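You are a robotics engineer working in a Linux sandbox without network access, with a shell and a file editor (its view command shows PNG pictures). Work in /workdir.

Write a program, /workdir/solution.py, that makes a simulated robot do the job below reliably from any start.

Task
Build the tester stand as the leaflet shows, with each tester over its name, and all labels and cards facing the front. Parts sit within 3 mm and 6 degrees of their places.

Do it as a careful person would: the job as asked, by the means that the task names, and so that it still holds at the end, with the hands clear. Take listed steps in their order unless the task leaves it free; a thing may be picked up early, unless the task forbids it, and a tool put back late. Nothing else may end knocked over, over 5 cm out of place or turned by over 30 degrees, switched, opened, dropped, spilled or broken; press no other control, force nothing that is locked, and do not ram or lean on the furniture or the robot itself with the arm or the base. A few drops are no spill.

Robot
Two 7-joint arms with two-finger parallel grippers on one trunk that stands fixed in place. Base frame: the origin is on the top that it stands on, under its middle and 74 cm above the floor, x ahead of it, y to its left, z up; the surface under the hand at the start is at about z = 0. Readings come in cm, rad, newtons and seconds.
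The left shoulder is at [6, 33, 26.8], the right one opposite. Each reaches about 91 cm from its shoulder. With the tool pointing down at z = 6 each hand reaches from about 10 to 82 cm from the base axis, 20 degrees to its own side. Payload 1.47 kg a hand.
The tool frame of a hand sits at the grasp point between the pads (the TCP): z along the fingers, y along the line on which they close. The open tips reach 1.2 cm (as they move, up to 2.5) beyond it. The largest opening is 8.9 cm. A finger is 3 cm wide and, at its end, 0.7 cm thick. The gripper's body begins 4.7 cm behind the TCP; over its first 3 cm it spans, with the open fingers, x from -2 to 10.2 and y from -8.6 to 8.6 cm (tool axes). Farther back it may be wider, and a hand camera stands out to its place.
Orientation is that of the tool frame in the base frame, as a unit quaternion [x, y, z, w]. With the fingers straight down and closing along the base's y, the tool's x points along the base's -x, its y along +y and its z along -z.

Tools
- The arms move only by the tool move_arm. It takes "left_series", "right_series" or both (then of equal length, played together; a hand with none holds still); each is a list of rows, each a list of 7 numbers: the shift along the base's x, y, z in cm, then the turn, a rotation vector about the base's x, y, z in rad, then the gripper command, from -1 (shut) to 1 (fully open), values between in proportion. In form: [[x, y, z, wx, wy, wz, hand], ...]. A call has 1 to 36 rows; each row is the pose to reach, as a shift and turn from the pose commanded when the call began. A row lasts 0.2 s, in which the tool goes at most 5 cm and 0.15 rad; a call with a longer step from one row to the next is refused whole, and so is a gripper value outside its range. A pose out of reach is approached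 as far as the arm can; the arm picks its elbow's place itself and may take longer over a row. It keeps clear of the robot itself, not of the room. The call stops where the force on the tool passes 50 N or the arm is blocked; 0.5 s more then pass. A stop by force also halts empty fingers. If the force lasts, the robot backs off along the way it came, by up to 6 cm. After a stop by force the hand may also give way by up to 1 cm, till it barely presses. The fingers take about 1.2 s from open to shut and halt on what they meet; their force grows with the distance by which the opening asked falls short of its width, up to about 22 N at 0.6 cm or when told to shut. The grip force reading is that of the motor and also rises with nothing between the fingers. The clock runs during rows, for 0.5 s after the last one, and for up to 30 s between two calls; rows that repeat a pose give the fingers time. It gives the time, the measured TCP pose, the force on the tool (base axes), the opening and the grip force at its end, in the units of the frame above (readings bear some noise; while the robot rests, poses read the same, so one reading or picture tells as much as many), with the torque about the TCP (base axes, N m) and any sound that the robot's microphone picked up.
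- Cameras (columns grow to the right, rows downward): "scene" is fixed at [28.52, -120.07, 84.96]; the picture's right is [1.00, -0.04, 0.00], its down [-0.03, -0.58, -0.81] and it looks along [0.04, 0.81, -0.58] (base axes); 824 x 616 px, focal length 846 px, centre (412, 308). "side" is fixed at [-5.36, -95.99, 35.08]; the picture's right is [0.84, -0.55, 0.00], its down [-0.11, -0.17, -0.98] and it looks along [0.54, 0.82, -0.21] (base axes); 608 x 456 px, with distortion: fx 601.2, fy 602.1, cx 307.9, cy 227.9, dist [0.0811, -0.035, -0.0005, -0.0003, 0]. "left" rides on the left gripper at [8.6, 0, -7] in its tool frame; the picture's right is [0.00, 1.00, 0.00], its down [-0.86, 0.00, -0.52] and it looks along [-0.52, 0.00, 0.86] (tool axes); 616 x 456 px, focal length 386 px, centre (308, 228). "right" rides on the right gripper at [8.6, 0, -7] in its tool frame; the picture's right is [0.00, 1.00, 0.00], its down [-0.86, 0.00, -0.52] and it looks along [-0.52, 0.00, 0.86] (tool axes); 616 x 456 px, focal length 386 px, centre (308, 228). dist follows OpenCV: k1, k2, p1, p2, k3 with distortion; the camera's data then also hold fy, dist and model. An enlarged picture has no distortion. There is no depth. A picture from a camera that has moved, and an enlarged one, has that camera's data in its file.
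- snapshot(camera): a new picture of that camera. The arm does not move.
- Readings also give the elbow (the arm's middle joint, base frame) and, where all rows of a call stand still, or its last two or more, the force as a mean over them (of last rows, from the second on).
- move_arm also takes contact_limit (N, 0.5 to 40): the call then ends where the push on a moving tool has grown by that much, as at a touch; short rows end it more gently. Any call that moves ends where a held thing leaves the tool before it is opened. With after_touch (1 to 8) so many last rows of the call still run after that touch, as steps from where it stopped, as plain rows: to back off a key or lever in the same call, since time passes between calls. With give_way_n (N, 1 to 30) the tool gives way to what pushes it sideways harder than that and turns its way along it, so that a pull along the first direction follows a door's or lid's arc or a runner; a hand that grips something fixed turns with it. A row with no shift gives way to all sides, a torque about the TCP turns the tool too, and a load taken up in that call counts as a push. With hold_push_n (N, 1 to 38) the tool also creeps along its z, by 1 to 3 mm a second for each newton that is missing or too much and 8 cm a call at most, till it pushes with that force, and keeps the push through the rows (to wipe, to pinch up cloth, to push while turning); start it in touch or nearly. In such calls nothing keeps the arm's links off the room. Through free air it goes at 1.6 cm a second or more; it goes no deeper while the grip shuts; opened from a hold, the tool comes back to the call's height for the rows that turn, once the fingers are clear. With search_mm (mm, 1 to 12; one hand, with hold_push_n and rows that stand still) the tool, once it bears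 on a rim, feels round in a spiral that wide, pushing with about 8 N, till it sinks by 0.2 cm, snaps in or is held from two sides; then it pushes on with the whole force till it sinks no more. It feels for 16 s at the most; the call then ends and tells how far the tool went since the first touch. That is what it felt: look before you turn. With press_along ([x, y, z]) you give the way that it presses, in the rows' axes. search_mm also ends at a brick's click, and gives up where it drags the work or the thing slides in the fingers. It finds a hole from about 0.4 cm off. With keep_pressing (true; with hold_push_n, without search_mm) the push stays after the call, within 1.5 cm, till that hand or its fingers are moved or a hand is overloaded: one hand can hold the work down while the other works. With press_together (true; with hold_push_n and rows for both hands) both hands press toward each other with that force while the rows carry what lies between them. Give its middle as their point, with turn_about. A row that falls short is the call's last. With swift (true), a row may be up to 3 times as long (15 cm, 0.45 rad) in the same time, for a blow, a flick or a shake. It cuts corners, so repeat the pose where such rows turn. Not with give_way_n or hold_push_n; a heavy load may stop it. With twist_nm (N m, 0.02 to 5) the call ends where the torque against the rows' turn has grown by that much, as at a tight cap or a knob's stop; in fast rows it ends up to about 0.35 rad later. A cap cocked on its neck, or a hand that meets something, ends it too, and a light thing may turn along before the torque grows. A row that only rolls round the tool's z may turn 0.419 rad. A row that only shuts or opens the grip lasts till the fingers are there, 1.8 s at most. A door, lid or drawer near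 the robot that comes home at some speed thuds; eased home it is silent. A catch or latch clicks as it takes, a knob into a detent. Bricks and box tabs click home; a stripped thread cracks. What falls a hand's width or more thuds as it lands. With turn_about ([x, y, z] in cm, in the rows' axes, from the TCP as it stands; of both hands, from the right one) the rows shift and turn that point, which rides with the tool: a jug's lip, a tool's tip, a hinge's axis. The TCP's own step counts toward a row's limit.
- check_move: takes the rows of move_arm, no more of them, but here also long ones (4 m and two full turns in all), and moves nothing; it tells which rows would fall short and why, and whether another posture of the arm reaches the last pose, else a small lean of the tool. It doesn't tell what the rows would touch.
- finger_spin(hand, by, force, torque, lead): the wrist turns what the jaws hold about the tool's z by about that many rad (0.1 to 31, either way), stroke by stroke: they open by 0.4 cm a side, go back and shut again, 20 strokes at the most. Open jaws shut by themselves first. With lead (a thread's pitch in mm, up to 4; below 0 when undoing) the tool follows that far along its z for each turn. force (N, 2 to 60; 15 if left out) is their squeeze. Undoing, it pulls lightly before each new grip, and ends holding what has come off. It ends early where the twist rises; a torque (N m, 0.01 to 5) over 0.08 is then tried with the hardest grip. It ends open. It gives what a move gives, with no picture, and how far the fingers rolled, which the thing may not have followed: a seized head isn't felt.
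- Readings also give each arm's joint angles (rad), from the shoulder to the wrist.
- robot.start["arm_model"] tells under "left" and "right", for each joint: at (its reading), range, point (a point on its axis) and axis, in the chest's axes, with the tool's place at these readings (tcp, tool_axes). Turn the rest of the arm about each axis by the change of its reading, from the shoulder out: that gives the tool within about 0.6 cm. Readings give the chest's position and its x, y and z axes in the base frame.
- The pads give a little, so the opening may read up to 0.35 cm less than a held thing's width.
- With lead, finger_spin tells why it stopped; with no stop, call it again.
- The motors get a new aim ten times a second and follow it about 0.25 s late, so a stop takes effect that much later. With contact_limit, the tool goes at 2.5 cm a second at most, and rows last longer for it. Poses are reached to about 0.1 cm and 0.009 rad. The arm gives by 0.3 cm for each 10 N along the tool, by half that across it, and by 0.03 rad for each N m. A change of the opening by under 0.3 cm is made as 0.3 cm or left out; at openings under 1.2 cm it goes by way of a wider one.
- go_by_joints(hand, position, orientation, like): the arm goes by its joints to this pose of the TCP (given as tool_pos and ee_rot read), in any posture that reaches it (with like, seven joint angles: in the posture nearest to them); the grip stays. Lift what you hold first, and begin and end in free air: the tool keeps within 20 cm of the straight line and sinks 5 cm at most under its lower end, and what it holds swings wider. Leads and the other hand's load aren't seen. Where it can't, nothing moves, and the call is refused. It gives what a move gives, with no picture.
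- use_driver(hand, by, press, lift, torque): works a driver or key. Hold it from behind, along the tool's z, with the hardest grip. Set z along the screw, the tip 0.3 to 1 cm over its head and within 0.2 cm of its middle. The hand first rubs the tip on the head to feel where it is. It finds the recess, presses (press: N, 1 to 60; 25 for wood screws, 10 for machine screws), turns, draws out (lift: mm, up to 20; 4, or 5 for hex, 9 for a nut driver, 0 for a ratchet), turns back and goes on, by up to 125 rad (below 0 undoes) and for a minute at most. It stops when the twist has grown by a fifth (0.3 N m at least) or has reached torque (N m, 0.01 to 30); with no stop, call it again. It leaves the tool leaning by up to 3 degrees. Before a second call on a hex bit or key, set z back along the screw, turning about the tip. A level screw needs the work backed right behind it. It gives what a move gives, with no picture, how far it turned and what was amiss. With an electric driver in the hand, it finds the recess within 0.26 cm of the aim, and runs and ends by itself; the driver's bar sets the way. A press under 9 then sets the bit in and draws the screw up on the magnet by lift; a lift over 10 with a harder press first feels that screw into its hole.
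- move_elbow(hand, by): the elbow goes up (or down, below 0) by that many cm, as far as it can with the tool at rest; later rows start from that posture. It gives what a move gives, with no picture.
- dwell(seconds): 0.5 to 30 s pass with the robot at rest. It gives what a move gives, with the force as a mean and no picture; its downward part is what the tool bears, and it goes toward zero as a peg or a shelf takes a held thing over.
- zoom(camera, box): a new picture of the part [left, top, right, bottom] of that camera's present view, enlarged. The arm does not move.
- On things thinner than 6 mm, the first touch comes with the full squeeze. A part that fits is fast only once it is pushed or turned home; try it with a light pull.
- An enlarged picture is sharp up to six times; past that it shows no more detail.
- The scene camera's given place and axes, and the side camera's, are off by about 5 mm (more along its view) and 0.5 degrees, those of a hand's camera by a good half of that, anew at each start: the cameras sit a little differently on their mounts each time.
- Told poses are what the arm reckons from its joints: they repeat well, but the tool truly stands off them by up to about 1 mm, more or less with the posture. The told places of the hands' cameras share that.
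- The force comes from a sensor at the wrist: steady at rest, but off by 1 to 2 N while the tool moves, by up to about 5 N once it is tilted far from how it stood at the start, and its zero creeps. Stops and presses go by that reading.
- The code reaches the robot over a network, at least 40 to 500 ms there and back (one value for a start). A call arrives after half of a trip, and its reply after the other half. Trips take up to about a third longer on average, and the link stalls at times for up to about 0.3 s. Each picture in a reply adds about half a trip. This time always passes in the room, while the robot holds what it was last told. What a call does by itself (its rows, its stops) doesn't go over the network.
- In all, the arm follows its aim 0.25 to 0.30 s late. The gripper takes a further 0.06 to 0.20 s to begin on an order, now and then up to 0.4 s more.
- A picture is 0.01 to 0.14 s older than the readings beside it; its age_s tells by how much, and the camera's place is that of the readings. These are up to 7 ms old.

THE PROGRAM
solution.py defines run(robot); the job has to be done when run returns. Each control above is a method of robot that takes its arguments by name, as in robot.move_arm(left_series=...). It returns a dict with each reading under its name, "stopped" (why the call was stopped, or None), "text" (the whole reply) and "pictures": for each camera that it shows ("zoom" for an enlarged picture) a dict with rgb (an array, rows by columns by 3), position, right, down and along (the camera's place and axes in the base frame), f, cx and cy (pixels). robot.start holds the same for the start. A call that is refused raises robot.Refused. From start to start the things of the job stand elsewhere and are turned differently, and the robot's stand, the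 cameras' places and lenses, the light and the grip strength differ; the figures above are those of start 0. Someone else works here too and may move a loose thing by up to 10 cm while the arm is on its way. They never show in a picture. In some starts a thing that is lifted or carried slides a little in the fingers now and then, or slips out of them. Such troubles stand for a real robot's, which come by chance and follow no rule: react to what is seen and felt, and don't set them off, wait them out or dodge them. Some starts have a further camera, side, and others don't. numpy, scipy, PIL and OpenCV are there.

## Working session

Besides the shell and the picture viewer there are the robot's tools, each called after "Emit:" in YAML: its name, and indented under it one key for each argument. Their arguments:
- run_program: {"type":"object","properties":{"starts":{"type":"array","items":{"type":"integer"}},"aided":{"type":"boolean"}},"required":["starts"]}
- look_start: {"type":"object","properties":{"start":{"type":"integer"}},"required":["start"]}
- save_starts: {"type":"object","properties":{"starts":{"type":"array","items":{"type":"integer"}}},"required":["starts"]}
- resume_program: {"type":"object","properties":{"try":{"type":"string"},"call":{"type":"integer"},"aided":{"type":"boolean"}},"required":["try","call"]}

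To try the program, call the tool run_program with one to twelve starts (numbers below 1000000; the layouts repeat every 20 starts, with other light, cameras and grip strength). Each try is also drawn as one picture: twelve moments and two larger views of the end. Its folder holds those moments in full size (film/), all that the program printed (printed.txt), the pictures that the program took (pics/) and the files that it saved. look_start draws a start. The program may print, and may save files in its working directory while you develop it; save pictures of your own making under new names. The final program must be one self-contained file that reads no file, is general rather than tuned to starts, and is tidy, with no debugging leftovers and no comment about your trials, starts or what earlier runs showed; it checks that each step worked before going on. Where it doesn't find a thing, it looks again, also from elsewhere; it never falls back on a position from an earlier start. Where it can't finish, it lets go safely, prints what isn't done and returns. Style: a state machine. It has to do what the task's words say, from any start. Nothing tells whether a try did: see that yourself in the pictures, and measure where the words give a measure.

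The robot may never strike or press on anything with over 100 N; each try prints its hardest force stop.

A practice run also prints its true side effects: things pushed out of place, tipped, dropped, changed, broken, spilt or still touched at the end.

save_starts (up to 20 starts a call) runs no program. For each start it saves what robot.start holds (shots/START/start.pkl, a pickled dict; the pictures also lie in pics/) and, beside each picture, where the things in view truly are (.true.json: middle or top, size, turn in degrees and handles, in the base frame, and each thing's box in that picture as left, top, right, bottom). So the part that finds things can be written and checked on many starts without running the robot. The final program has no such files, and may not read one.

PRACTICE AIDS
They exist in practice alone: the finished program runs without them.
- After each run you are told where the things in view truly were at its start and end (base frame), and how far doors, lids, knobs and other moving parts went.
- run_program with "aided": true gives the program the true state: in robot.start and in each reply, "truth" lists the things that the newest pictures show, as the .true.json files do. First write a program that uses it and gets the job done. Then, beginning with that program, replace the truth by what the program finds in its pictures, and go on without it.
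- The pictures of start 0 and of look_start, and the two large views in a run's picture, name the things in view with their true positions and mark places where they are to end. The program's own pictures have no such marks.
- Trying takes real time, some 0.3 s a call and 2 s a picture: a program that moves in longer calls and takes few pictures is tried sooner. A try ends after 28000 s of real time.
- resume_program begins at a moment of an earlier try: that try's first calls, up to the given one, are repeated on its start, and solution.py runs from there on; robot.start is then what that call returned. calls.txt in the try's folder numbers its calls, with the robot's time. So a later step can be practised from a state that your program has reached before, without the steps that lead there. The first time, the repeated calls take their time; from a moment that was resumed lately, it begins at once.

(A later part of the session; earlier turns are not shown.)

View /workdir/runs/052_start172/film.png

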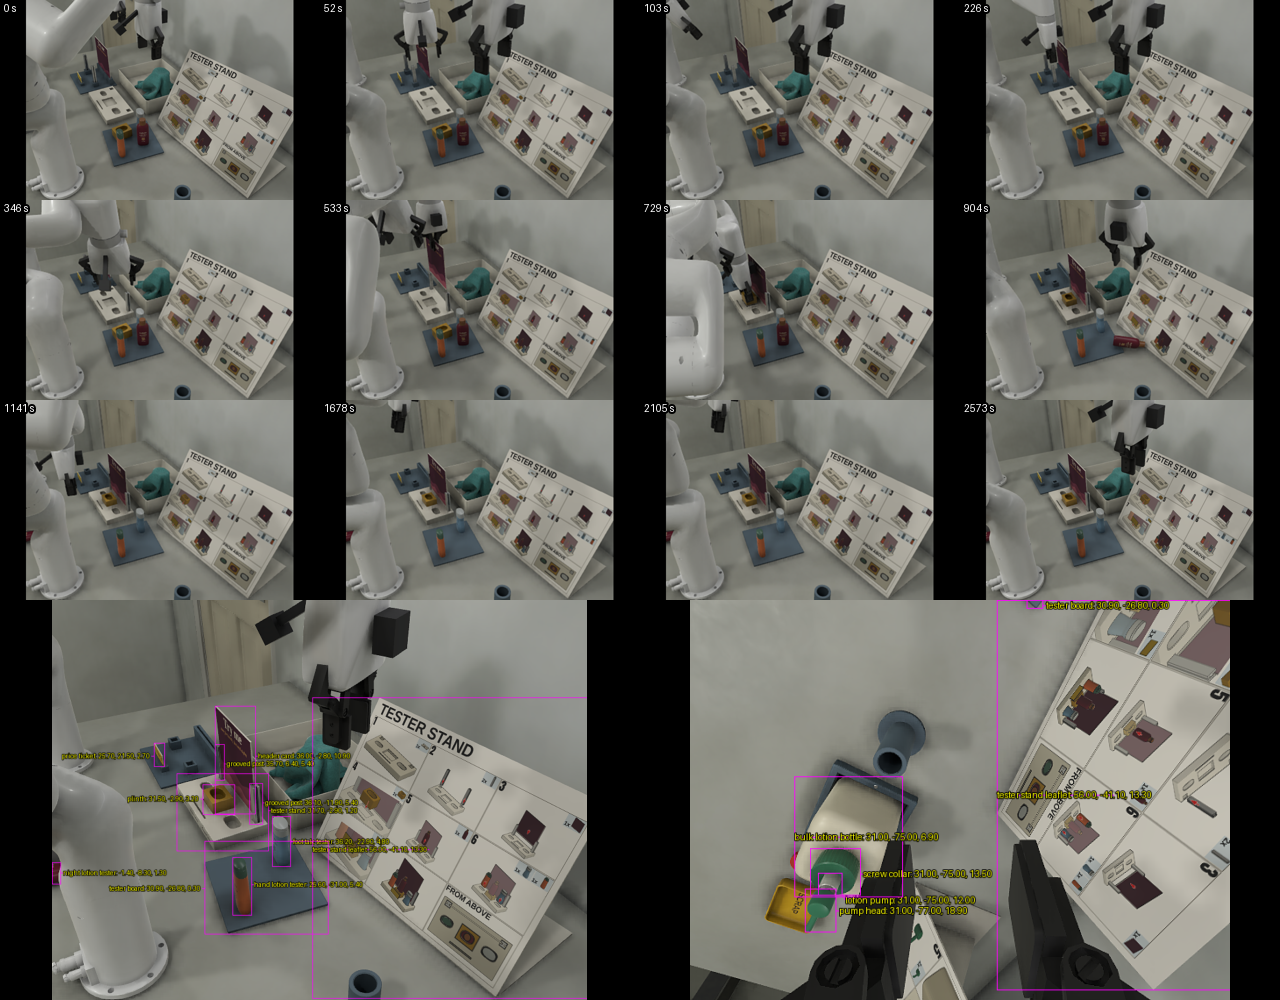

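```bash
cd /workdir; grep -n "night" runs/052_start172/log.txt | head -5; awk '/CHOOSE plinth/{f=1} f' runs/052_start172/log.txt | cut -c1-220 | head -130
```

```text
16:    #96 search night lotion -> True [ 33.93 -30.05   0.59] y157.9 t0.0  sup 0.92 cpu 3
188:#489 t=776 rt=739 LOCATE night lotion
189:    #495 track night lotion right -> True [ 33.85 -30.     0.61] y158.5 t0.1  sup [0.98]
190:    #499 track night lotion right -> True [ 33.81 -29.95   0.6 ] y158.3 t0.1  sup [1.0]
191:    #499 ink night lotion 0.22
#403 t=651 rt=637 CHOOSE plinth
#403 t=651 rt=637 LOCATE plinth
    #409 track plinth right -> True [ 19.39 -15.79   0.01] y-90.4 t0.0  sup [0.99]
#409 t=662 rt=642 MAKE_PLAN plinth
  plan left cost 1.1 w 5.8 yaw -0>1 lean 7 final
#413 t=666 rt=648 APPROACH plinth
    #417 track plinth left -> True [ 19.34 -15.8    0.02] y-90.3 t0.1  sup [1.0]
#418 t=676 rt=652 TAKE plinth
      #420 move_arm left [18.35, -15.85, 3.92] F [0.4, -0.2, -0.2] w 7.6  
    #421 track plinth left -> True [ 19.33 -15.76   0.04] y-90.3 t0.1  sup [0.99]
  width 5.80 held-nominal [-0.01 -0.05  0.03 -0.16 -0.28  0.26]
#424 t=690 rt=657 LIFT plinth
      #425 move_arm left [18.43, -15.72, 7.17] F [0.3, -0.2, -0.7] w 5.8  
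    #427 check_load plinth left -> True [ 19.36 -15.76   3.26] y-90.0 t0.1  sup [0.98]
#427 t=694 rt=660 CARRY plinth
#429 t=702 rt=664 ALIGN plinth
    #441 measure_load plinth left -> True [31.38 -2.89  5.62] y-88.5 t0.5  sup [0.92, 0.96, 0.88, 0.99, 0.98, 0.98]
    #441 measure_load stand left -> True [31.61 -2.88  0.05] y-88.5 t0.1  sup [0.85, 0.91, 0.67, 0.87, 0.86, 0.97]
    #452 measure_load plinth left -> True [31.44 -2.87  2.9 ] y-88.7 t0.1  sup [0.93, 0.99, 0.99, 0.99]
    #452 measure_load stand left -> True [31.62 -2.84  0.03] y-88.5 t0.2  sup [0.88, 0.97, 0.92, 0.99]
  miss 0.021 held-nominal [ 0.05 -0.03 -0.01 -0.08 -0.19  0.08]
#457 t=738 rt=701 INSERT plinth
      #458 move_arm left [30.57, -2.82, 5.96] F [0.6, -0.6, 1.0] w 5.8 stopped in row 12 (left hand): the force on the tool changed by as much as  
      #459 move_arm left [30.49, -2.81, 6.83] F [0.4, 0.1, -0.8] w 5.8  
  left 1.32
#459 t=743 rt=703 ALIGN plinth
    #466 measure_load plinth left -> True [31.28 -2.83  2.64] y-88.0 t4.0  sup [0.96, 0.99, 0.97, 0.97]
    #466 measure_load stand left -> True [31.61 -2.87  0.04] y-88.5 t0.1  sup [0.87, 0.98, 0.93, 0.99]
    #477 measure_load plinth left -> True [31.42 -2.85  2.96] y-88.5 t0.3  sup [0.98, 0.97, 0.97, 0.98]
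    #477 measure_load stand left -> True [31.61 -2.88  0.04] y-88.5 t0.1  sup [0.87, 0.94, 0.9, 0.99]
  miss 0.035 held-nominal [ 0.16 -0.05  0.25 -0.03  3.5  -0.33]
#479 t=760 rt=729 INSERT plinth
      #480 move_arm left [30.33, -2.89, 5.76] F [0.4, -0.2, -0.2] w 5.8 stopped in row 15 (left hand): the force on the tool changed by as much as  
  left 0.03
#480 t=767 rt=731 RELEASE plinth
      #482 move_arm left [30.35, -2.85, 14.35] F [0.3, -0.4, -0.2] w 6.8  
#482 t=773 rt=733 VERIFY plinth
    #489 measure_seated plinth  -> True [31.44 -2.89  1.63] y-88.7 t0.1  sup [1.0, 0.99, 0.98, 0.98]
    #489 measure_seated stand  -> False [31.62 -2.88  0.03] y-88.6 t0.1  sup [0.94, 0.9, 0.86, 0.95]
  on stand [ 0.01  0.01  0.    0.2   0.01 -0.16]
#489 t=776 rt=739 CHOOSE plinth
#489 t=776 rt=739 LOCATE night lotion
    #495 track night lotion right -> True [ 33.85 -30.     0.61] y158.5 t0.1  sup [0.98]
    #499 track night lotion right -> True [ 33.81 -29.95   0.6 ] y158.3 t0.1  sup [1.0]
    #499 ink night lotion 0.22
#499 t=802 rt=752 MAKE_PLAN night lotion
  plan right cost 0.8 w 4.0 yaw 68>1 lean 15 final
#505 t=814 rt=761 APPROACH night lotion
    #510 track night lotion right -> True [ 33.85 -29.98   0.61] y-21.9 t0.1  sup [1.0]
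#511 t=827 rt=766 TAKE night lotion
      #513 move_arm right [33.79, -30.11, 7.53] F [-0.1, 0.0, 0.8] w 5.8  
    #514 track night lotion right -> True [ 33.87 -29.97   0.64] y-21.8 t0.1  sup [1.0]
  width 4.05 held-nominal [-0.04 -0.   -0.01  0.07 -0.12  0.44]
#516 t=838 rt=772 LIFT night lotion
      #517 move_arm right [33.78, -30.18, 10.8] F [-0.2, -0.1, 0.2] w 4.05  
    #519 check_load night lotion right -> True [ 33.79 -30.     3.53] y-22.1 t0.6  sup [1.0]
#519 t=842 rt=775 CARRY night lotion
      #521 move_arm right [32.22, -30.11, 21.22] F [0.0, -0.2, 0.6] w 2.24 stopped in row 15 (right hand): the held thing left the tool; the commanded 
  TROUBLE the right hand was stopped on its way: stopped in row 15 (right hand): the held thing left the tool; the commanded pose is now the measured one
#521 t=847 rt=779 RECOVER night lotion
      #523 move_arm right [32.19, -30.14, 21.99] F [0.0, -0.1, 0.7] w 4.96  
#523 t=850 rt=780 ASSESS night lotion
    #535 search basket -> True [42.05 -0.86 -0.04] y-90.0 t0.5  sup 0.93 cpu 2
    #546 search leaflet -> True [ 46.4  -42.73   0.12] y-80.4 t0.5  sup 0.98 cpu 2
    #562 search night lotion -> True [ 36.52 -32.51   2.34] y-43.7 t93.9  sup 0.70 cpu 38
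    #577 measure_seated right post  -> True [ 36.1  -11.93   0.42] y-89.2 t0.1  sup 0.89
    #577 measure_seated left post  -> True [35.66  6.36  0.4 ] y-88.2 t0.1  sup 0.91
    #577 measure_seated header card  -> True [35.94 -2.82  2.38] y-88.4 t0.3  sup 0.95
    #577 measure_seated plinth  -> True [31.45 -2.91  1.63] y-88.5 t0.1  sup 0.97
    #577 measure_seated stand  -> False [31.64 -2.9   0.02] y-88.6 t0.1  sup 0.92
#577 t=990 rt=957 CHOOSE night lotion
#577 t=990 rt=957 LOCATE night lotion
    #580 track night lotion right -> True [ 36.54 -32.48   2.75] y-70.7 t96.7  sup [0.98]
    #591 inspect night lotion  -> None [ 36.55 -32.45   2.71] y-48.1 t96.4  sup [1.0, 1.0, 0.96]
    #595 track night lotion right -> True [ 36.54 -32.35   2.69] y-39.6 t96.2  sup [0.92]
    #595 ink night lotion 0.254
#595 t=1036 rt=976 MAKE_PLAN night lotion
  plan right cost 9.6 w 2.5 yaw 148>-0 lean -90 relay [24.7  -6.76  2.02] y0.0 t90.0
#623 t=1052 rt=1122 APPROACH night lotion
    #627 track night lotion right -> True [ 36.5  -32.42   2.74] y144.9 t96.8  sup [1.0]
#628 t=1102 rt=1125 TAKE night lotion
      #630 move_arm right [37.89, -33.31, 3.76] F [0.1, -0.4, 0.4] w 4.23  
    #631 track night lotion right -> True [ 36.56 -32.47   2.91] y141.6 t97.3  sup [0.99]
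  width 2.45 held-nominal [ 0.05 -0.01  0.07  0.26 -0.22 -0.1 ]
#634 t=1116 rt=1130 LIFT night lotion
      #635 move_arm right [37.91, -33.35, 7.19] F [0.1, -0.3, -0.3] w 2.45  
    #637 check_load night lotion right -> True [ 36.62 -32.49   6.09] y140.8 t97.2  sup [1.0]
#637 t=1120 rt=1133 CARRY night lotion
      #641 move_arm right [17.29, -8.46, 16.98] F [0.3, 0.0, 0.3] w 0.0 stopped in row 5 (right hand): the held thing left the tool; the commanded  
  TROUBLE the right hand was stopped on its way: stopped in row 5 (right hand): the held thing left the tool; the commanded pose is now the measured one
#641 t=1139 rt=1144 RECOVER night lotion
      #643 move_arm right [17.28, -8.52, 22.08] F [0.2, -0.3, 0.2] w 3.49  
#643 t=1144 rt=1146 ASSESS night lotion
    #652 search night lotion -> False [ 36.62 -32.49   6.09] y140.8 t97.2  sup 0.16 cpu 22
    #662 search night lotion -> False [ 36.62 -32.49   6.09] y140.8 t97.2  sup 0.19 cpu 32
    #673 search night lotion -> False [ 36.62 -32.49   6.09] y140.8 t97.2  sup 0.15 cpu 25
    #684 search night lotion -> False [ 36.62 -32.49   6.09] y140.8 t97.2  sup 0.00 cpu 25
  TROUBLE the night lotion is not to be seen
#684 t=1299 rt=1307 RECOVER night lotion
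#684 t=1299 rt=1307 CHOOSE night lotion
#684 t=1299 rt=1307 LOCATE night lotion
    #696 search night lotion -> False [ 36.62 -32.49   6.09] y140.8 t97.2  sup 0.14 cpu 24
    #707 search night lotion -> False [ 36.62 -32.49   6.09] y140.8 t97.2  sup 0.16 cpu 25
    #719 search night lotion -> False [ 36.62 -32.49   6.09] y140.8 t97.2  sup 0.22 cpu 25
    #733 search night lotion -> False [ 36.62 -32.49   6.09] y140.8 t97.2  sup 0.00 cpu 22
  TROUBLE the night lotion is not to be seen
#733 t=1504 rt=1470 RECOVER night lotion
#733 t=1504 rt=1470 CHOOSE night lotion
#733 t=1504 rt=1470 LOCATE night lotion
    #744 search night lotion -> False [ 36.62 -32.49   6.09] y140.8 t97.2  sup 0.12 cpu 25
    #755 search night lotion -> False [ 36.62 -32.49   6.09] y140.8 t97.2  sup 0.19 cpu 27
    #767 search night lotion -> False [ 36.62 -32.49   6.09] y140.8 t97.2  sup 0.19 cpu 28
    #781 search night lotion -> False [ 36.62 -32.49   6.09] y140.8 t97.2  sup 0.00 cpu 24
  TROUBLE the night lotion is not to be seen
#781 t=1707 rt=1641 RECOVER night lotion
#781 t=1707 rt=1641 CHOOSE night lotion
#781 t=1707 rt=1641 LOCATE night lotion
    #792 search night lotion -> False [ 36.62 -32.49   6.09] y140.8 t97.2  sup 0.18 cpu 26
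    #803 search night lotion -> False [ 36.62 -32.49   6.09] y140.8 t97.2  sup 0.15 cpu 27
    #815 search night lotion -> False [ 36.62 -32.49   6.09] y140.8 t97.2  sup 0.22 cpu 29
    #829 search night lotion -> False [ 36.62 -32.49   6.09] y140.8 t97.2  sup 0.00 cpu 25
  TROUBLE the night lotion is not to be seen
#829 t=1915 rt=1818 RECOVER night lotion
#829 t=1915 rt=1818 CHOOSE night lotion
#829 t=1915 rt=1818 LOCATE night lotion
    #840 search night lotion -> False [ 36.62 -32.49   6.09] y140.8 t97.2  sup 0.15 cpu 31
    #851 search night lotion -> False [ 36.62 -32.49   6.09] y140.8 t97.2  sup 0.18 cpu 28
    #863 search night lotion -> False [ 36.62 -32.49   6.09] y140.8 t97.2  sup 0.20 cpu 30
    #877 search night lotion -> False [ 36.62 -32.49   6.09] y140.8 t97.2  sup 0.00 cpu 27
  TROUBLE the night lotion is not to be seen
```

```bash
cd /workdir; awk '/LOCATE price/{f=1} f' runs/052_start185/log.txt | grep -v "measure_seated\|short" | cut -c1-200 | head -120; cat dev/slips.py
```

```text
#1194 t=1811 rt=1556 LOCATE price ticket
    #1206 track price ticket left -> True [20.71 36.43  0.78] y-90.0 t0.1  sup [1.0]
    #1210 track price ticket left -> True [20.8  36.45  0.8 ] y-90.0 t0.1  sup [1.0]
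    #1210 ink price ticket 0.136
#1210 t=1850 rt=1571 MAKE_PLAN price ticket
  plan right cost 3.4 w 0.2 yaw -90>-89 lean -18 final
#1219 t=1863 rt=1582 APPROACH price ticket
    #1223 track price ticket right -> True [20.6  36.42  0.81] y-89.9 t0.1  sup [0.97]
#1224 t=1876 rt=1586 TAKE price ticket
      #1226 move_arm right [20.58, 33.43, 5.87] F [0.3, 0.4, 0.1] w 2.0  
    #1227 track price ticket right -> True [20.61 36.41  0.81] y-89.8 t0.1  sup [1.0]
  width 0.19 held-nominal [-0.01  0.03  0.02  0.17 -0.08 -0.12]
#1229 t=1886 rt=1590 LIFT price ticket
      #1230 move_arm right [20.58, 33.42, 8.24] F [0.3, 0.0, 0.2] w 0.0 stopped in row 6 (right hand): the held thing left the tool; the commanded  
  TROUBLE lifting the price ticket ended early: stopped in row 6 (right hand): the held thing left the tool; the commanded pose is now the measured one
#1230 t=1888 rt=1591 RECOVER price ticket
      #1232 move_arm right [20.63, 33.4, 22.07] F [-0.1, 0.0, -0.1] w 1.19  
#1232 t=1896 rt=1593 ASSESS price ticket
    #1253 ink price ticket 0.137
    #1253 search price ticket -> True [20.77 36.5   0.8 ] y-89.9 t0.1  sup 0.95 cpu 1
#1290 t=1984 rt=1641 CHOOSE price ticket
#1290 t=1984 rt=1641 LOCATE price ticket
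    #1294 track price ticket left -> True [20.69 36.49  0.77] y-89.9 t0.1  sup [1.0]
    #1302 track price ticket left -> True [20.8  36.48  0.81] y-89.8 t0.1  sup [0.99]
    #1302 ink price ticket 0.138
#1302 t=2015 rt=1652 MAKE_PLAN price ticket
  plan right cost 4.4 w 0.2 yaw -90>-89 lean -18 final
#1311 t=2028 rt=1661 APPROACH price ticket
    #1315 track price ticket right -> True [20.64 36.46  0.8 ] y-89.8 t0.0  sup [0.98]
#1316 t=2040 rt=1665 TAKE price ticket
      #1318 move_arm right [20.68, 33.45, 5.81] F [0.0, 0.1, 0.1] w 2.0  
    #1319 track price ticket right -> True [20.62 36.46  0.81] y-89.6 t0.1  sup [1.0]
  width 0.19 held-nominal [ 0.03 -0.03 -0.03  0.15 -0.25  0.25]
#1321 t=2051 rt=1669 LIFT price ticket
      #1322 move_arm right [20.68, 33.4, 10.64] F [0.6, 0.3, -0.1] w 0.19  
    #1324 check_load price ticket right -> True [20.66 36.49  5.67] y-89.3 t1.1  sup [1.0]
#1324 t=2055 rt=1671 CARRY price ticket
#1330 t=2066 rt=1677 ALIGN price ticket
    #1344 measure_load price ticket right -> True [18.96 13.41  5.66] y-89.4 t1.1  sup [0.91, 0.95, 0.91, 0.97, 1.0, 1.0]
    #1344 measure_load stand right -> True [23.37 13.46  0.07] y-89.1 t0.1  sup [0.92, 0.98, 0.97, 0.8, 0.87, 0.85]
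    #1362 measure_load price ticket right -> True [19.02 13.38  2.91] y-89.1 t0.2  sup [0.94, 0.96, 0.8, 0.94, 1.0, 1.0]
    #1362 measure_load stand right -> True [23.34 13.44  0.06] y-89.1 t0.1  sup [0.94, 0.89, 0.92, 0.98, 0.88, 0.92]
  miss 0.073 held-nominal [ 0.07  0.01 -0.1   0.13 -0.11 -0.18]
#1369 t=2125 rt=1718 INSERT price ticket
      #1370 move_arm right [18.98, 10.44, 6.86] F [0.2, 0.2, -0.3] w 0.19  
  left 0.67
#1370 t=2128 rt=1720 RELEASE price ticket
      #1372 move_arm right [18.96, 10.4, 15.36] F [0.6, 0.1, -0.1] w 1.19  
#1372 t=2134 rt=1722 VERIFY price ticket
  on stand [ 0.02  0.   -0.02  0.11 -0.02 -0.02]
#1379 t=2137 rt=1726 CHOOSE price ticket
#1379 t=2137 rt=1726 REVIEW 
    #1384 track stand left -> True [23.41 13.5  -0.02] y-89.3 t0.0  sup [0.9]
    #1406 ink header card 0.165
    #1406 ink night lotion 0.228
    #1406 ink foot talc 0.062
    #1406 ink hand lotion 0.07
    #1406 ink price ticket 0.145
    #1406 ink header card None
    #1406 ink night lotion 0.178
    #1406 ink foot talc 0.05
    #1406 ink hand lotion 0.051
    #1406 ink price ticket 0.104
#1406 t=2160 rt=1748 FINISH 
END cpu 326 rss 243 MB
import glob,re,os,collections,numpy as np
cnt=collections.Counter(); ev=[]
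for d in sorted(glob.glob('/workdir/runs/0*')):
    if not os.path.exists(d+'/log.txt') or 'DROPS' in open(d+'/solution.py').read(): continue
    part=None; base=None; state=None
    for l in open(d+'/log.txt'):
        m=re.match(r'#(\d+) t=(\d+) rt=\d+ (\w+) (.*)',l)
        if m:
            state,part=m[3],m[4].strip(); 
            if state=='LIFT': cnt[part]+=1; t0=int(m[2]); 
            t=int(m[2])
        if 'held-nominal' in l:
            v=np.array(l[l.index('[')+1:l.index(']')].split(),float)
            if 'width' in l: base=v
            elif base is not None:
                dv=v-base; base=v
                if abs(dv[2])>.3 or np.abs(dv[3:]).max()>5: ev.append((part,os.path.basename(d),'slide',dv.round(1)))
        if 'left the tool' in l and 'TROUBLE' not in l and state in('LIFT','CARRY','ALIGN','INSERT'):
            ev.append((part,os.path.basename(d),'DROP',state,re.search(r'row \d+',l)[0],re.search(r'w [\d.]+',l)[0]))
print(cnt)
for e in sorted(ev,key=lambda e:(e[0],e[2])): print(*e)
```

```bash
cd /workdir; python3 dev/slips.py | cut -c1-150; grep -n "Trouble\|TROUBLE" -B3 runs/052_start185/log.txt | cut -c1-200 | head -30
```

```text
Counter({'hand lotion': 135, 'header card': 105, 'night lotion': 98, 'right post': 93, 'plinth': 89, 'left post': 86, 'foot talc': 83, 'price ticket':
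foot talc 045_start3 DROP CARRY row 11 w 0.0
hand lotion 023_start33 DROP CARRY row 13 w 0.44
hand lotion 029_start17 DROP CARRY row 14 w 0.0
hand lotion 041_start135 DROP CARRY row 29 w 2.03
hand lotion 041_start135 DROP CARRY row 26 w 0.17
hand lotion 041_start135 DROP CARRY row 7 w 0.0
hand lotion 041_start135 DROP LIFT row 2 w 0.49
hand lotion 052_start185 DROP CARRY row 12 w 0.08
hand lotion 029_start17 slide [ 0.   0.  -0.2  4.  -1.6  8.1]
hand lotion 041_start135 slide [ -2.6  -0.    1.8   4.3 -24.2   5.6]
header card 025_start33 DROP CARRY row 4 w 0.0
header card 013_start3 slide [ 0.   0.2  0.5 -0.4  0.3  0.2]
header card 013_start3 slide [ 0.  -0.   0.4  0.1  0.1  0. ]
header card 014_start5 slide [-0.1  0.   0.5  0.1 -0.1  0.1]
header card 018_start5 slide [-0.1 -0.   2.4  0.  -1.   0.3]
header card 041_start135 slide [-0.  -0.   1.3 -0.1  0.4 -0.2]
header card 043_start152 slide [ 0.  -0.   0.5  0.1  0.2 -0.1]
header card 044_start3 slide [ 0.1 -0.   0.4  0.1 -0.   0.2]
left post 009_start0 DROP CARRY row 1 w 0.0
left post 024_start6 DROP CARRY row 20 w 0.0
left post 045_start3 slide [ 0.1  0.   1.8 -0.1  0.5  1.1]
night lotion 052_start172 DROP CARRY row 15 w 2.24
night lotion 052_start172 DROP CARRY row 5 w 0.0
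night lotion 013_start3 slide [ 0.   0.  -0.   1.5  0.2  7.1]
night lotion 018_start6 slide [ 0.2 -0.1  0.4  1.3  0.1  2. ]
night lotion 045_start12 slide [ 0.1  0.1 -0.   1.1  0.   5.5]
night lotion 045_start14 slide [ 0.3  0.1  0.6 -1.1  0.2 -0.6]
plinth 017_start6 DROP CARRY row 6 w 2.27
plinth 023_start33 DROP CARRY row 12 w 1.64
plinth 043_start152 DROP CARRY row 16 w 2.44
plinth 045_start12 DROP LIFT row 7 w 4.32
plinth 014_start5 slide [ 0.1 -0.1  0.6  0.4 -1.  -0.2]
plinth 041_start135 slide [ 0.4 -0.   1.6  1.8 -1.5 -0.4]
plinth 043_start152 slide [ 0.2 -0.1  0.4 -0.   5.4 -0. ]
plinth 043_start156 slide [ 0.2  0.   0.4 -0.2  5.9  0.3]
price ticket 025_start33 DROP CARRY row 9 w 0.0
price ticket 025_start6 DROP LIFT row 7 w 0.0
price ticket 036_start129 DROP LIFT row 6 w 0.0
price ticket 036_start131 DROP CARRY row 17 w 0.0
price ticket 041_start135 DROP CARRY row 5 w 0.0
price ticket 043_start156 DROP CARRY row 5 w 0.0
price ticket 052_start185 DROP LIFT row 6 w 0.0
price ticket 013_start3 slide [-0.1  0.  -0.4 -0.   0.2  0.4]
price ticket 035_start124 slide [ 0.   0.  -0.3 -0.3  0.2  0.3]
price ticket 041_start135 slide [-0.  -0.  -0.3 -0.1  0.2  0.1]
price ticket 052_start171 slide [ 0.  -0.   0.5  0.2 -0.1  0.3]
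right post 014_start2 DROP CARRY row 6 w 0.0
right post 018_start6 DROP CARRY row 6 w 0.0
right post 024_start6 DROP CARRY row 10 w 0.0
right post 008_start0 slide [-0.2  0.  -0.3 -0.3 -1.6  1. ]
right post 043_start152 slide [ 0.  -0.1  0.9  0.6  0.   0.2]
right post 045_start14 slide [ 0.1  0.2  3.  -0.6  2.8 -0.7]
right post 052_start179 slide [ 0.1  0.   1.8 -0.1 -0.2 -1. ]
right post 052_start186 slide [-0.1 -0.  -0.3  0.1 -1.2 -0. ]
301-      #748 short right hand would fall short: row 4 (row 4: the arm would meet the other arm; short by 1.2 cm and 0.0 rad; another posture of the arm reaches the last 
302-      #749 short right hand would fall short: row 4 (row 4: the arm would meet the other arm; short by 2.9 cm and 0.0 rad; another posture of the arm reaches the last 
303-      #751 move_arm right [31.94, -5.52, 24.32] F [-0.1, -0.6, -1.0] w 0.08 stopped in row 12 (right hand): the held thing left the tool; the commanded 
304:  TROUBLE the right hand was stopped on its way: stopped in row 12 (right hand): the held thing left the tool; the commanded pose is now the measured one
--
539-  width 0.19 held-nominal [-0.01  0.03  0.02  0.17 -0.08 -0.12]
540-#1229 t=1886 rt=1590 LIFT price ticket
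541-      #1230 move_arm right [20.58, 33.42, 8.24] F [0.3, 0.0, 0.2] w 0.0 stopped in row 6 (right hand): the held thing left the tool; the commanded  
542:  TROUBLE lifting the price ticket ended early: stopped in row 6 (right hand): the held thing left the tool; the commanded pose is now the measured one
```

```bash
cd /workdir; cp -r src old/src_052; cat src/a_* src/f_*
```

```text
"""Builds the tester stand: posts, header card, plinth, the three testers and the price ticket, in that order.

The hands' cameras find each thing by fitting the edges of its shape to their pictures. For every part a planner
picks a hand and a grasp that are clear of the rest. The part is measured against its seat while it hangs over it,
lowered till it bears and then looked at again. The class Job holds the state machine.
"""
import collections
import contextlib
import functools
import itertools
from dataclasses import dataclass

import cv2
import numpy as np
from scipy.spatial.transform import Rotation

EX, EY, EZ = np.eye(3)
AXES = (EZ, -EZ, EX, -EX, EY, -EY)


# ---------------------------------------------------------------- rigid motions
# A pose is a 4 x 4 matrix in cm; angles are in degrees unless named otherwise.

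def pose(at=(0, 0, 0), turn=None):
    T = np.eye(4)
    T[:3, 3] = at
    if turn is not None:
        T[:3, :3] = turn
    return T


def shift(x=0.0, y=0.0, z=0.0):
    return pose((x, y, z))


def spin(axis, degrees):
    return pose(turn=Rotation.from_rotvec(np.radians(degrees) * np.asarray(axis, float)).as_matrix())


def twist(x):
    """The pose for a shift and a rotation vector (rad)."""
    return pose(x[:3], Rotation.from_rotvec(x[3:]).as_matrix())


def inverse(T):
    return pose(-T[:3, :3].T @ T[:3, 3], T[:3, :3].T)


def carry(T, points):
    return np.asarray(points, float) @ T[:3, :3].T + T[:3, 3]


def step_between(A, B):
    """Shift and rotation vector (rad), in base axes, that lead from pose A to pose B."""
    return np.r_[B[:3, 3] - A[:3, 3], Rotation.from_matrix(B[:3, :3] @ A[:3, :3].T).as_rotvec()]


def stepped(A, step):
    return pose(A[:3, 3] + step[:3], Rotation.from_rotvec(step[3:]).as_matrix() @ A[:3, :3])


def apart(A, B):
    """Distance and angle between two poses."""
    step = step_between(A, B)
    return np.linalg.norm(step[:3]), np.degrees(np.linalg.norm(step[3:]))


def raised(T, dz):
    return shift(z=dz) @ T


def heading(T):
    return np.degrees(np.arctan2(T[1, 0], T[0, 0]))


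def turned(T, point, degrees):
    """A pose turned about the vertical through a point."""
    return pose(point) @ spin(EZ, degrees) @ pose(-np.asarray(point)) @ T


def uppermost(T):
    """The direction, along one of a pose's own axes, that points up most nearly."""
    return max(AXES, key=lambda axis: axis @ T[2, :3])


def tilt(T):
    return np.degrees(np.arccos(np.clip(T[2, 2], -1, 1)))


def turn_onto(a, b):
    """The least turn that takes one direction to another."""
    return pose(turn=Rotation.align_vectors([b], [a])[0].as_matrix())


def levelled(T, z):
    return pose((T[0, 3], T[1, 3], z)) @ spin(EZ, heading(T))


def unit(v):
    return v / np.maximum(np.linalg.norm(v, axis=-1, keepdims=True), 1e-9)


def dot(a, b):
    return np.sum(a * b, axis=-1)


# ---------------------------------------------------------------- the robot

SIDES = ("left", "right")
ROWS_PER_CALL = 36
ELBOW_HEIGHT = 50.0
DRAG_PUSH = 3.0
BRISK, GENTLE = (4.0, 7.5), (1.3, 4.5)
FELL_SHORT = "fell short"
HOME_POSTURE = np.radians([30, -40, -35, 114, -22, 100, -121])


class Trouble(Exception):
    """A step did not work as meant."""


def other(side):
    return SIDES[1 - SIDES.index(side)]


def wrapped(degrees):
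    return (degrees + 180) % 360 - 180


def hand_yaw(tool):
    """The hand's turn about the vertical; 0 with its camera toward the robot."""
    return np.degrees(np.arctan2(-tool[0, 1], tool[1, 1]))


def hand_pose(at, yaw=0.0, lean=0.0):
    return pose(at) @ spin(EZ, yaw - 90) @ spin(EX, lean) @ FINGERS_DOWN


@dataclass
class Leg:
    """A straight move of the tool, during which it turns about the vertical by the given angle."""
    start: np.ndarray
    end: np.ndarray
    turn: float = 0.0

    def poses(self, shares):
        rest = step_between(self.start, pose(self.end[:3, 3], (spin(EZ, -self.turn) @ self.end)[:3, :3]))
        poses = [stepped(self.start, share * rest) for share in shares]
        for share, T in zip(shares, poses):
            T[:3, :3] = spin(EZ, share * self.turn)[:3, :3] @ T[:3, :3]
        return poses

    def count(self, cm, degrees):
        rest = apart(self.start, spin(EZ, -self.turn) @ self.end)[1]
        return int(max(apart(self.start, self.end)[0] / cm, (abs(self.turn) + rest) / degrees)) + 1

    def even(self, cm, degrees):
        count = self.count(cm, degrees)
        return self.poses(np.arange(1, count + 1) / count)

    def eased(self, cm, degrees):
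        count = self.count(cm, degrees)
        pace = np.minimum(1, (1 + np.minimum(np.arange(count + 2), np.arange(count + 2)[::-1])) / 3)
        return self.poses(np.cumsum(pace) / pace.sum()) + [self.end]


class Rig:
    """The two arms and their cameras."""

    def __init__(self, robot):
        self.robot, self.reply = robot, robot.start
        self.opening = {side: OPEN for side in SIDES}
        self.mount = {side: Mount() for side in SIDES}
        self.lens, self.on_tool, self.shoulder, self.roll_sign = {}, {}, {}, {}
        for side in SIDES:
            self.lens[side] = View(robot.start["pictures"][side], side)
            self.on_tool[side] = inverse(self.tool(side)) @ self.lens[side].told
            model = robot.start["arm_model"][side]
            self.shoulder[side] = np.add(robot.start["chest position"], model["point"][0])
            self.roll_sign[side] = -np.sign(np.dot(model["axis"][6], self.tool(side)[:3, 2]))

    def tool(self, side):
        return pose(self.reply[side + "_tool_pos"], Rotation.from_quat(self.reply[side + "_ee_rot"]).as_matrix())

    def home(self, side):
        return hand_pose((34, 1.45 * self.shoulder[side][1], 40), 60 * np.sign(self.shoulder[side][1]))

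    def width(self, side):
        return float(np.clip(self.reply[side + "_grip_width"], 0, OPEN))

    def roll(self, side):
        return np.degrees(self.reply[side + "_joint angles"][6])

    def rows(self, side, start, poses):
        rows, last = [], np.zeros(3)
        for T in poses:
            step = step_between(start, T)
            options = step[3:] + 2 * np.pi * np.outer((0, -1, 1), unit(step[3:]))
            last = options[np.argmin(np.linalg.norm(options - last, axis=1))]
            rows.append([*map(float, step[:3]), *map(float, last), 2 * self.opening[side] / OPEN - 1])
        return rows

    def reaches(self, side, legs):
        poses = [T for leg in legs for T in leg.even(25, 50)]
        try:
            reply = self.robot.check_move(**{side + "_series": self.rows(side, self.tool(side), poses)})
        except self.robot.Refused:
            return False
        return "fall short" not in reply["text"]

    def play(self, side, poses, **options):
        """Moves through the poses, one a row. Returns why the arm stopped early, or None."""
        start = self.tool(side)
        while poses:
            count = sum(1 for _ in itertools.takewhile(lambda T: apart(start, T)[1] < 165, poses[:ROWS_PER_CALL]))
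            rows = self.rows(side, start, poses[:count])
            self.reply = self.robot.move_arm(**{side + "_series": rows}, **options)
            start, poses = poses[count - 1], poses[count:]
            if self.reply["stopped"]:
                return self.reply["stopped"]
            distance, angle = apart(start, self.tool(side))
            if distance > 0.8 or angle > 3:
                return FELL_SHORT
        return None

    def follow(self, side, legs, pace=BRISK):
        stopped = self.play(side, [T for leg in legs for T in leg.eased(*pace)])
        sag = ELBOW_HEIGHT - self.reply[side + "_elbow"][2]
        if sag > 8 and not stopped:
            self.reply = self.robot.move_elbow(hand=side, by=float(sag))
        return stopped

    def weight(self, side):
        """The downward force on a tool, as a mean."""
        self.reply = self.robot.dwell(seconds=0.5)
        return -self.reply[side + "_contact_force"][2]

    def feel(self, side, target, pace, force):
        """Goes straight to the target, pace cm a row, but no further than a touch."""
        return self.play(side, Leg(self.tool(side), target).even(pace, 3), contact_limit=force)

    def rub(self, side, target):
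        """Goes level to the target with a light push downward, in short strokes, till something holds it back."""
        for stop in Leg(self.tool(side), target).even(2.5, 20):
            here = self.tool(side)
            self.play(side, Leg(here, raised(stop, here[2, 3] - stop[2, 3])).even(0.5, 4),
                      hold_push_n=DRAG_PUSH, press_along=[0, 0, -1])
            if self.reply["stopped"] or np.linalg.norm(self.reply[side + "_contact_force"][:2]) > 2 * DRAG_PUSH:
                break

    def in_home_posture(self, side):
        return np.abs(HOME_POSTURE - self.reply[side + "_joint angles"]).max() < 0.15

    def take_home_posture(self, side):
        """Goes home by the joints, which unwinds the wrist and lifts the elbow."""
        home = self.home(side)
        turn = Rotation.from_matrix(home[:3, :3]).as_quat()
        try:
            self.reply = self.robot.go_by_joints(
                hand=side, position=home[:3, 3].tolist(), orientation=turn.tolist(), like=HOME_POSTURE.tolist())
        except self.robot.Refused as refusal:
            if apart(self.tool(side), home)[0] > 3:
                raise Trouble(f"the {side} arm can't get out of the way") from refusal

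    def grip(self, side, opening):
        self.opening[side] = opening
        self.play(side, [self.tool(side)])

    def viewpoint(self, side, target, distance, yaw, lean, off_axis=0.0):
        """The tool pose at which the camera has the target that far away, off_axis degrees from its middle."""
        turn = hand_pose((0, 0, 0), yaw, lean)
        seen = carry(self.on_tool[side] @ spin(EX, off_axis), EZ * distance)
        return pose(target - carry(turn, seen)) @ turn

    def arm(self, side):
        shoulder = self.shoulder[side]
        return Arm([shoulder * (1, 1, 0), shoulder, self.reply[side + "_elbow"], carry(self.tool(side), -EZ * WRIST)])

    def view(self, side, picture, error):
        hands = [Placed(self.tool(s), gripper_shape(self.width(s), s != side)) for s in SIDES]
        return View(picture, side, self.mount[side], error, hands + [self.arm(s) for s in SIDES])

    def snapshot(self, side, error=None):
        return self.view(side, self.robot.snapshot(camera=side)["pictures"][side], error)

    def close_up(self, side, points, margin=1.0, error=None):
        """An enlarged picture of what surrounds the points."""
        lens = self.lens[side]
        lens.told, lens.mount = self.tool(side) @ self.on_tool[side], self.mount[side]
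        pixels, depth = lens.project(np.atleast_2d(points))
        pad = margin * lens.f / np.median(depth)
        low, high = np.clip([pixels.min(axis=0) - pad, pixels.max(axis=0) + pad], 0, lens.size)
        size = lens.size * np.clip(np.max((high - low) / lens.size), 1 / 6, 1)
        if size[0] > 0.9 * lens.size[0]:
            return self.snapshot(side, error)
        corner = np.clip((low + high - size) / 2, 0, lens.size - size)
        reply = self.robot.zoom(camera=side, box=[int(v) for v in (*corner, *(corner + size))])
        return self.view(side, reply["pictures"]["zoom"], error)
```

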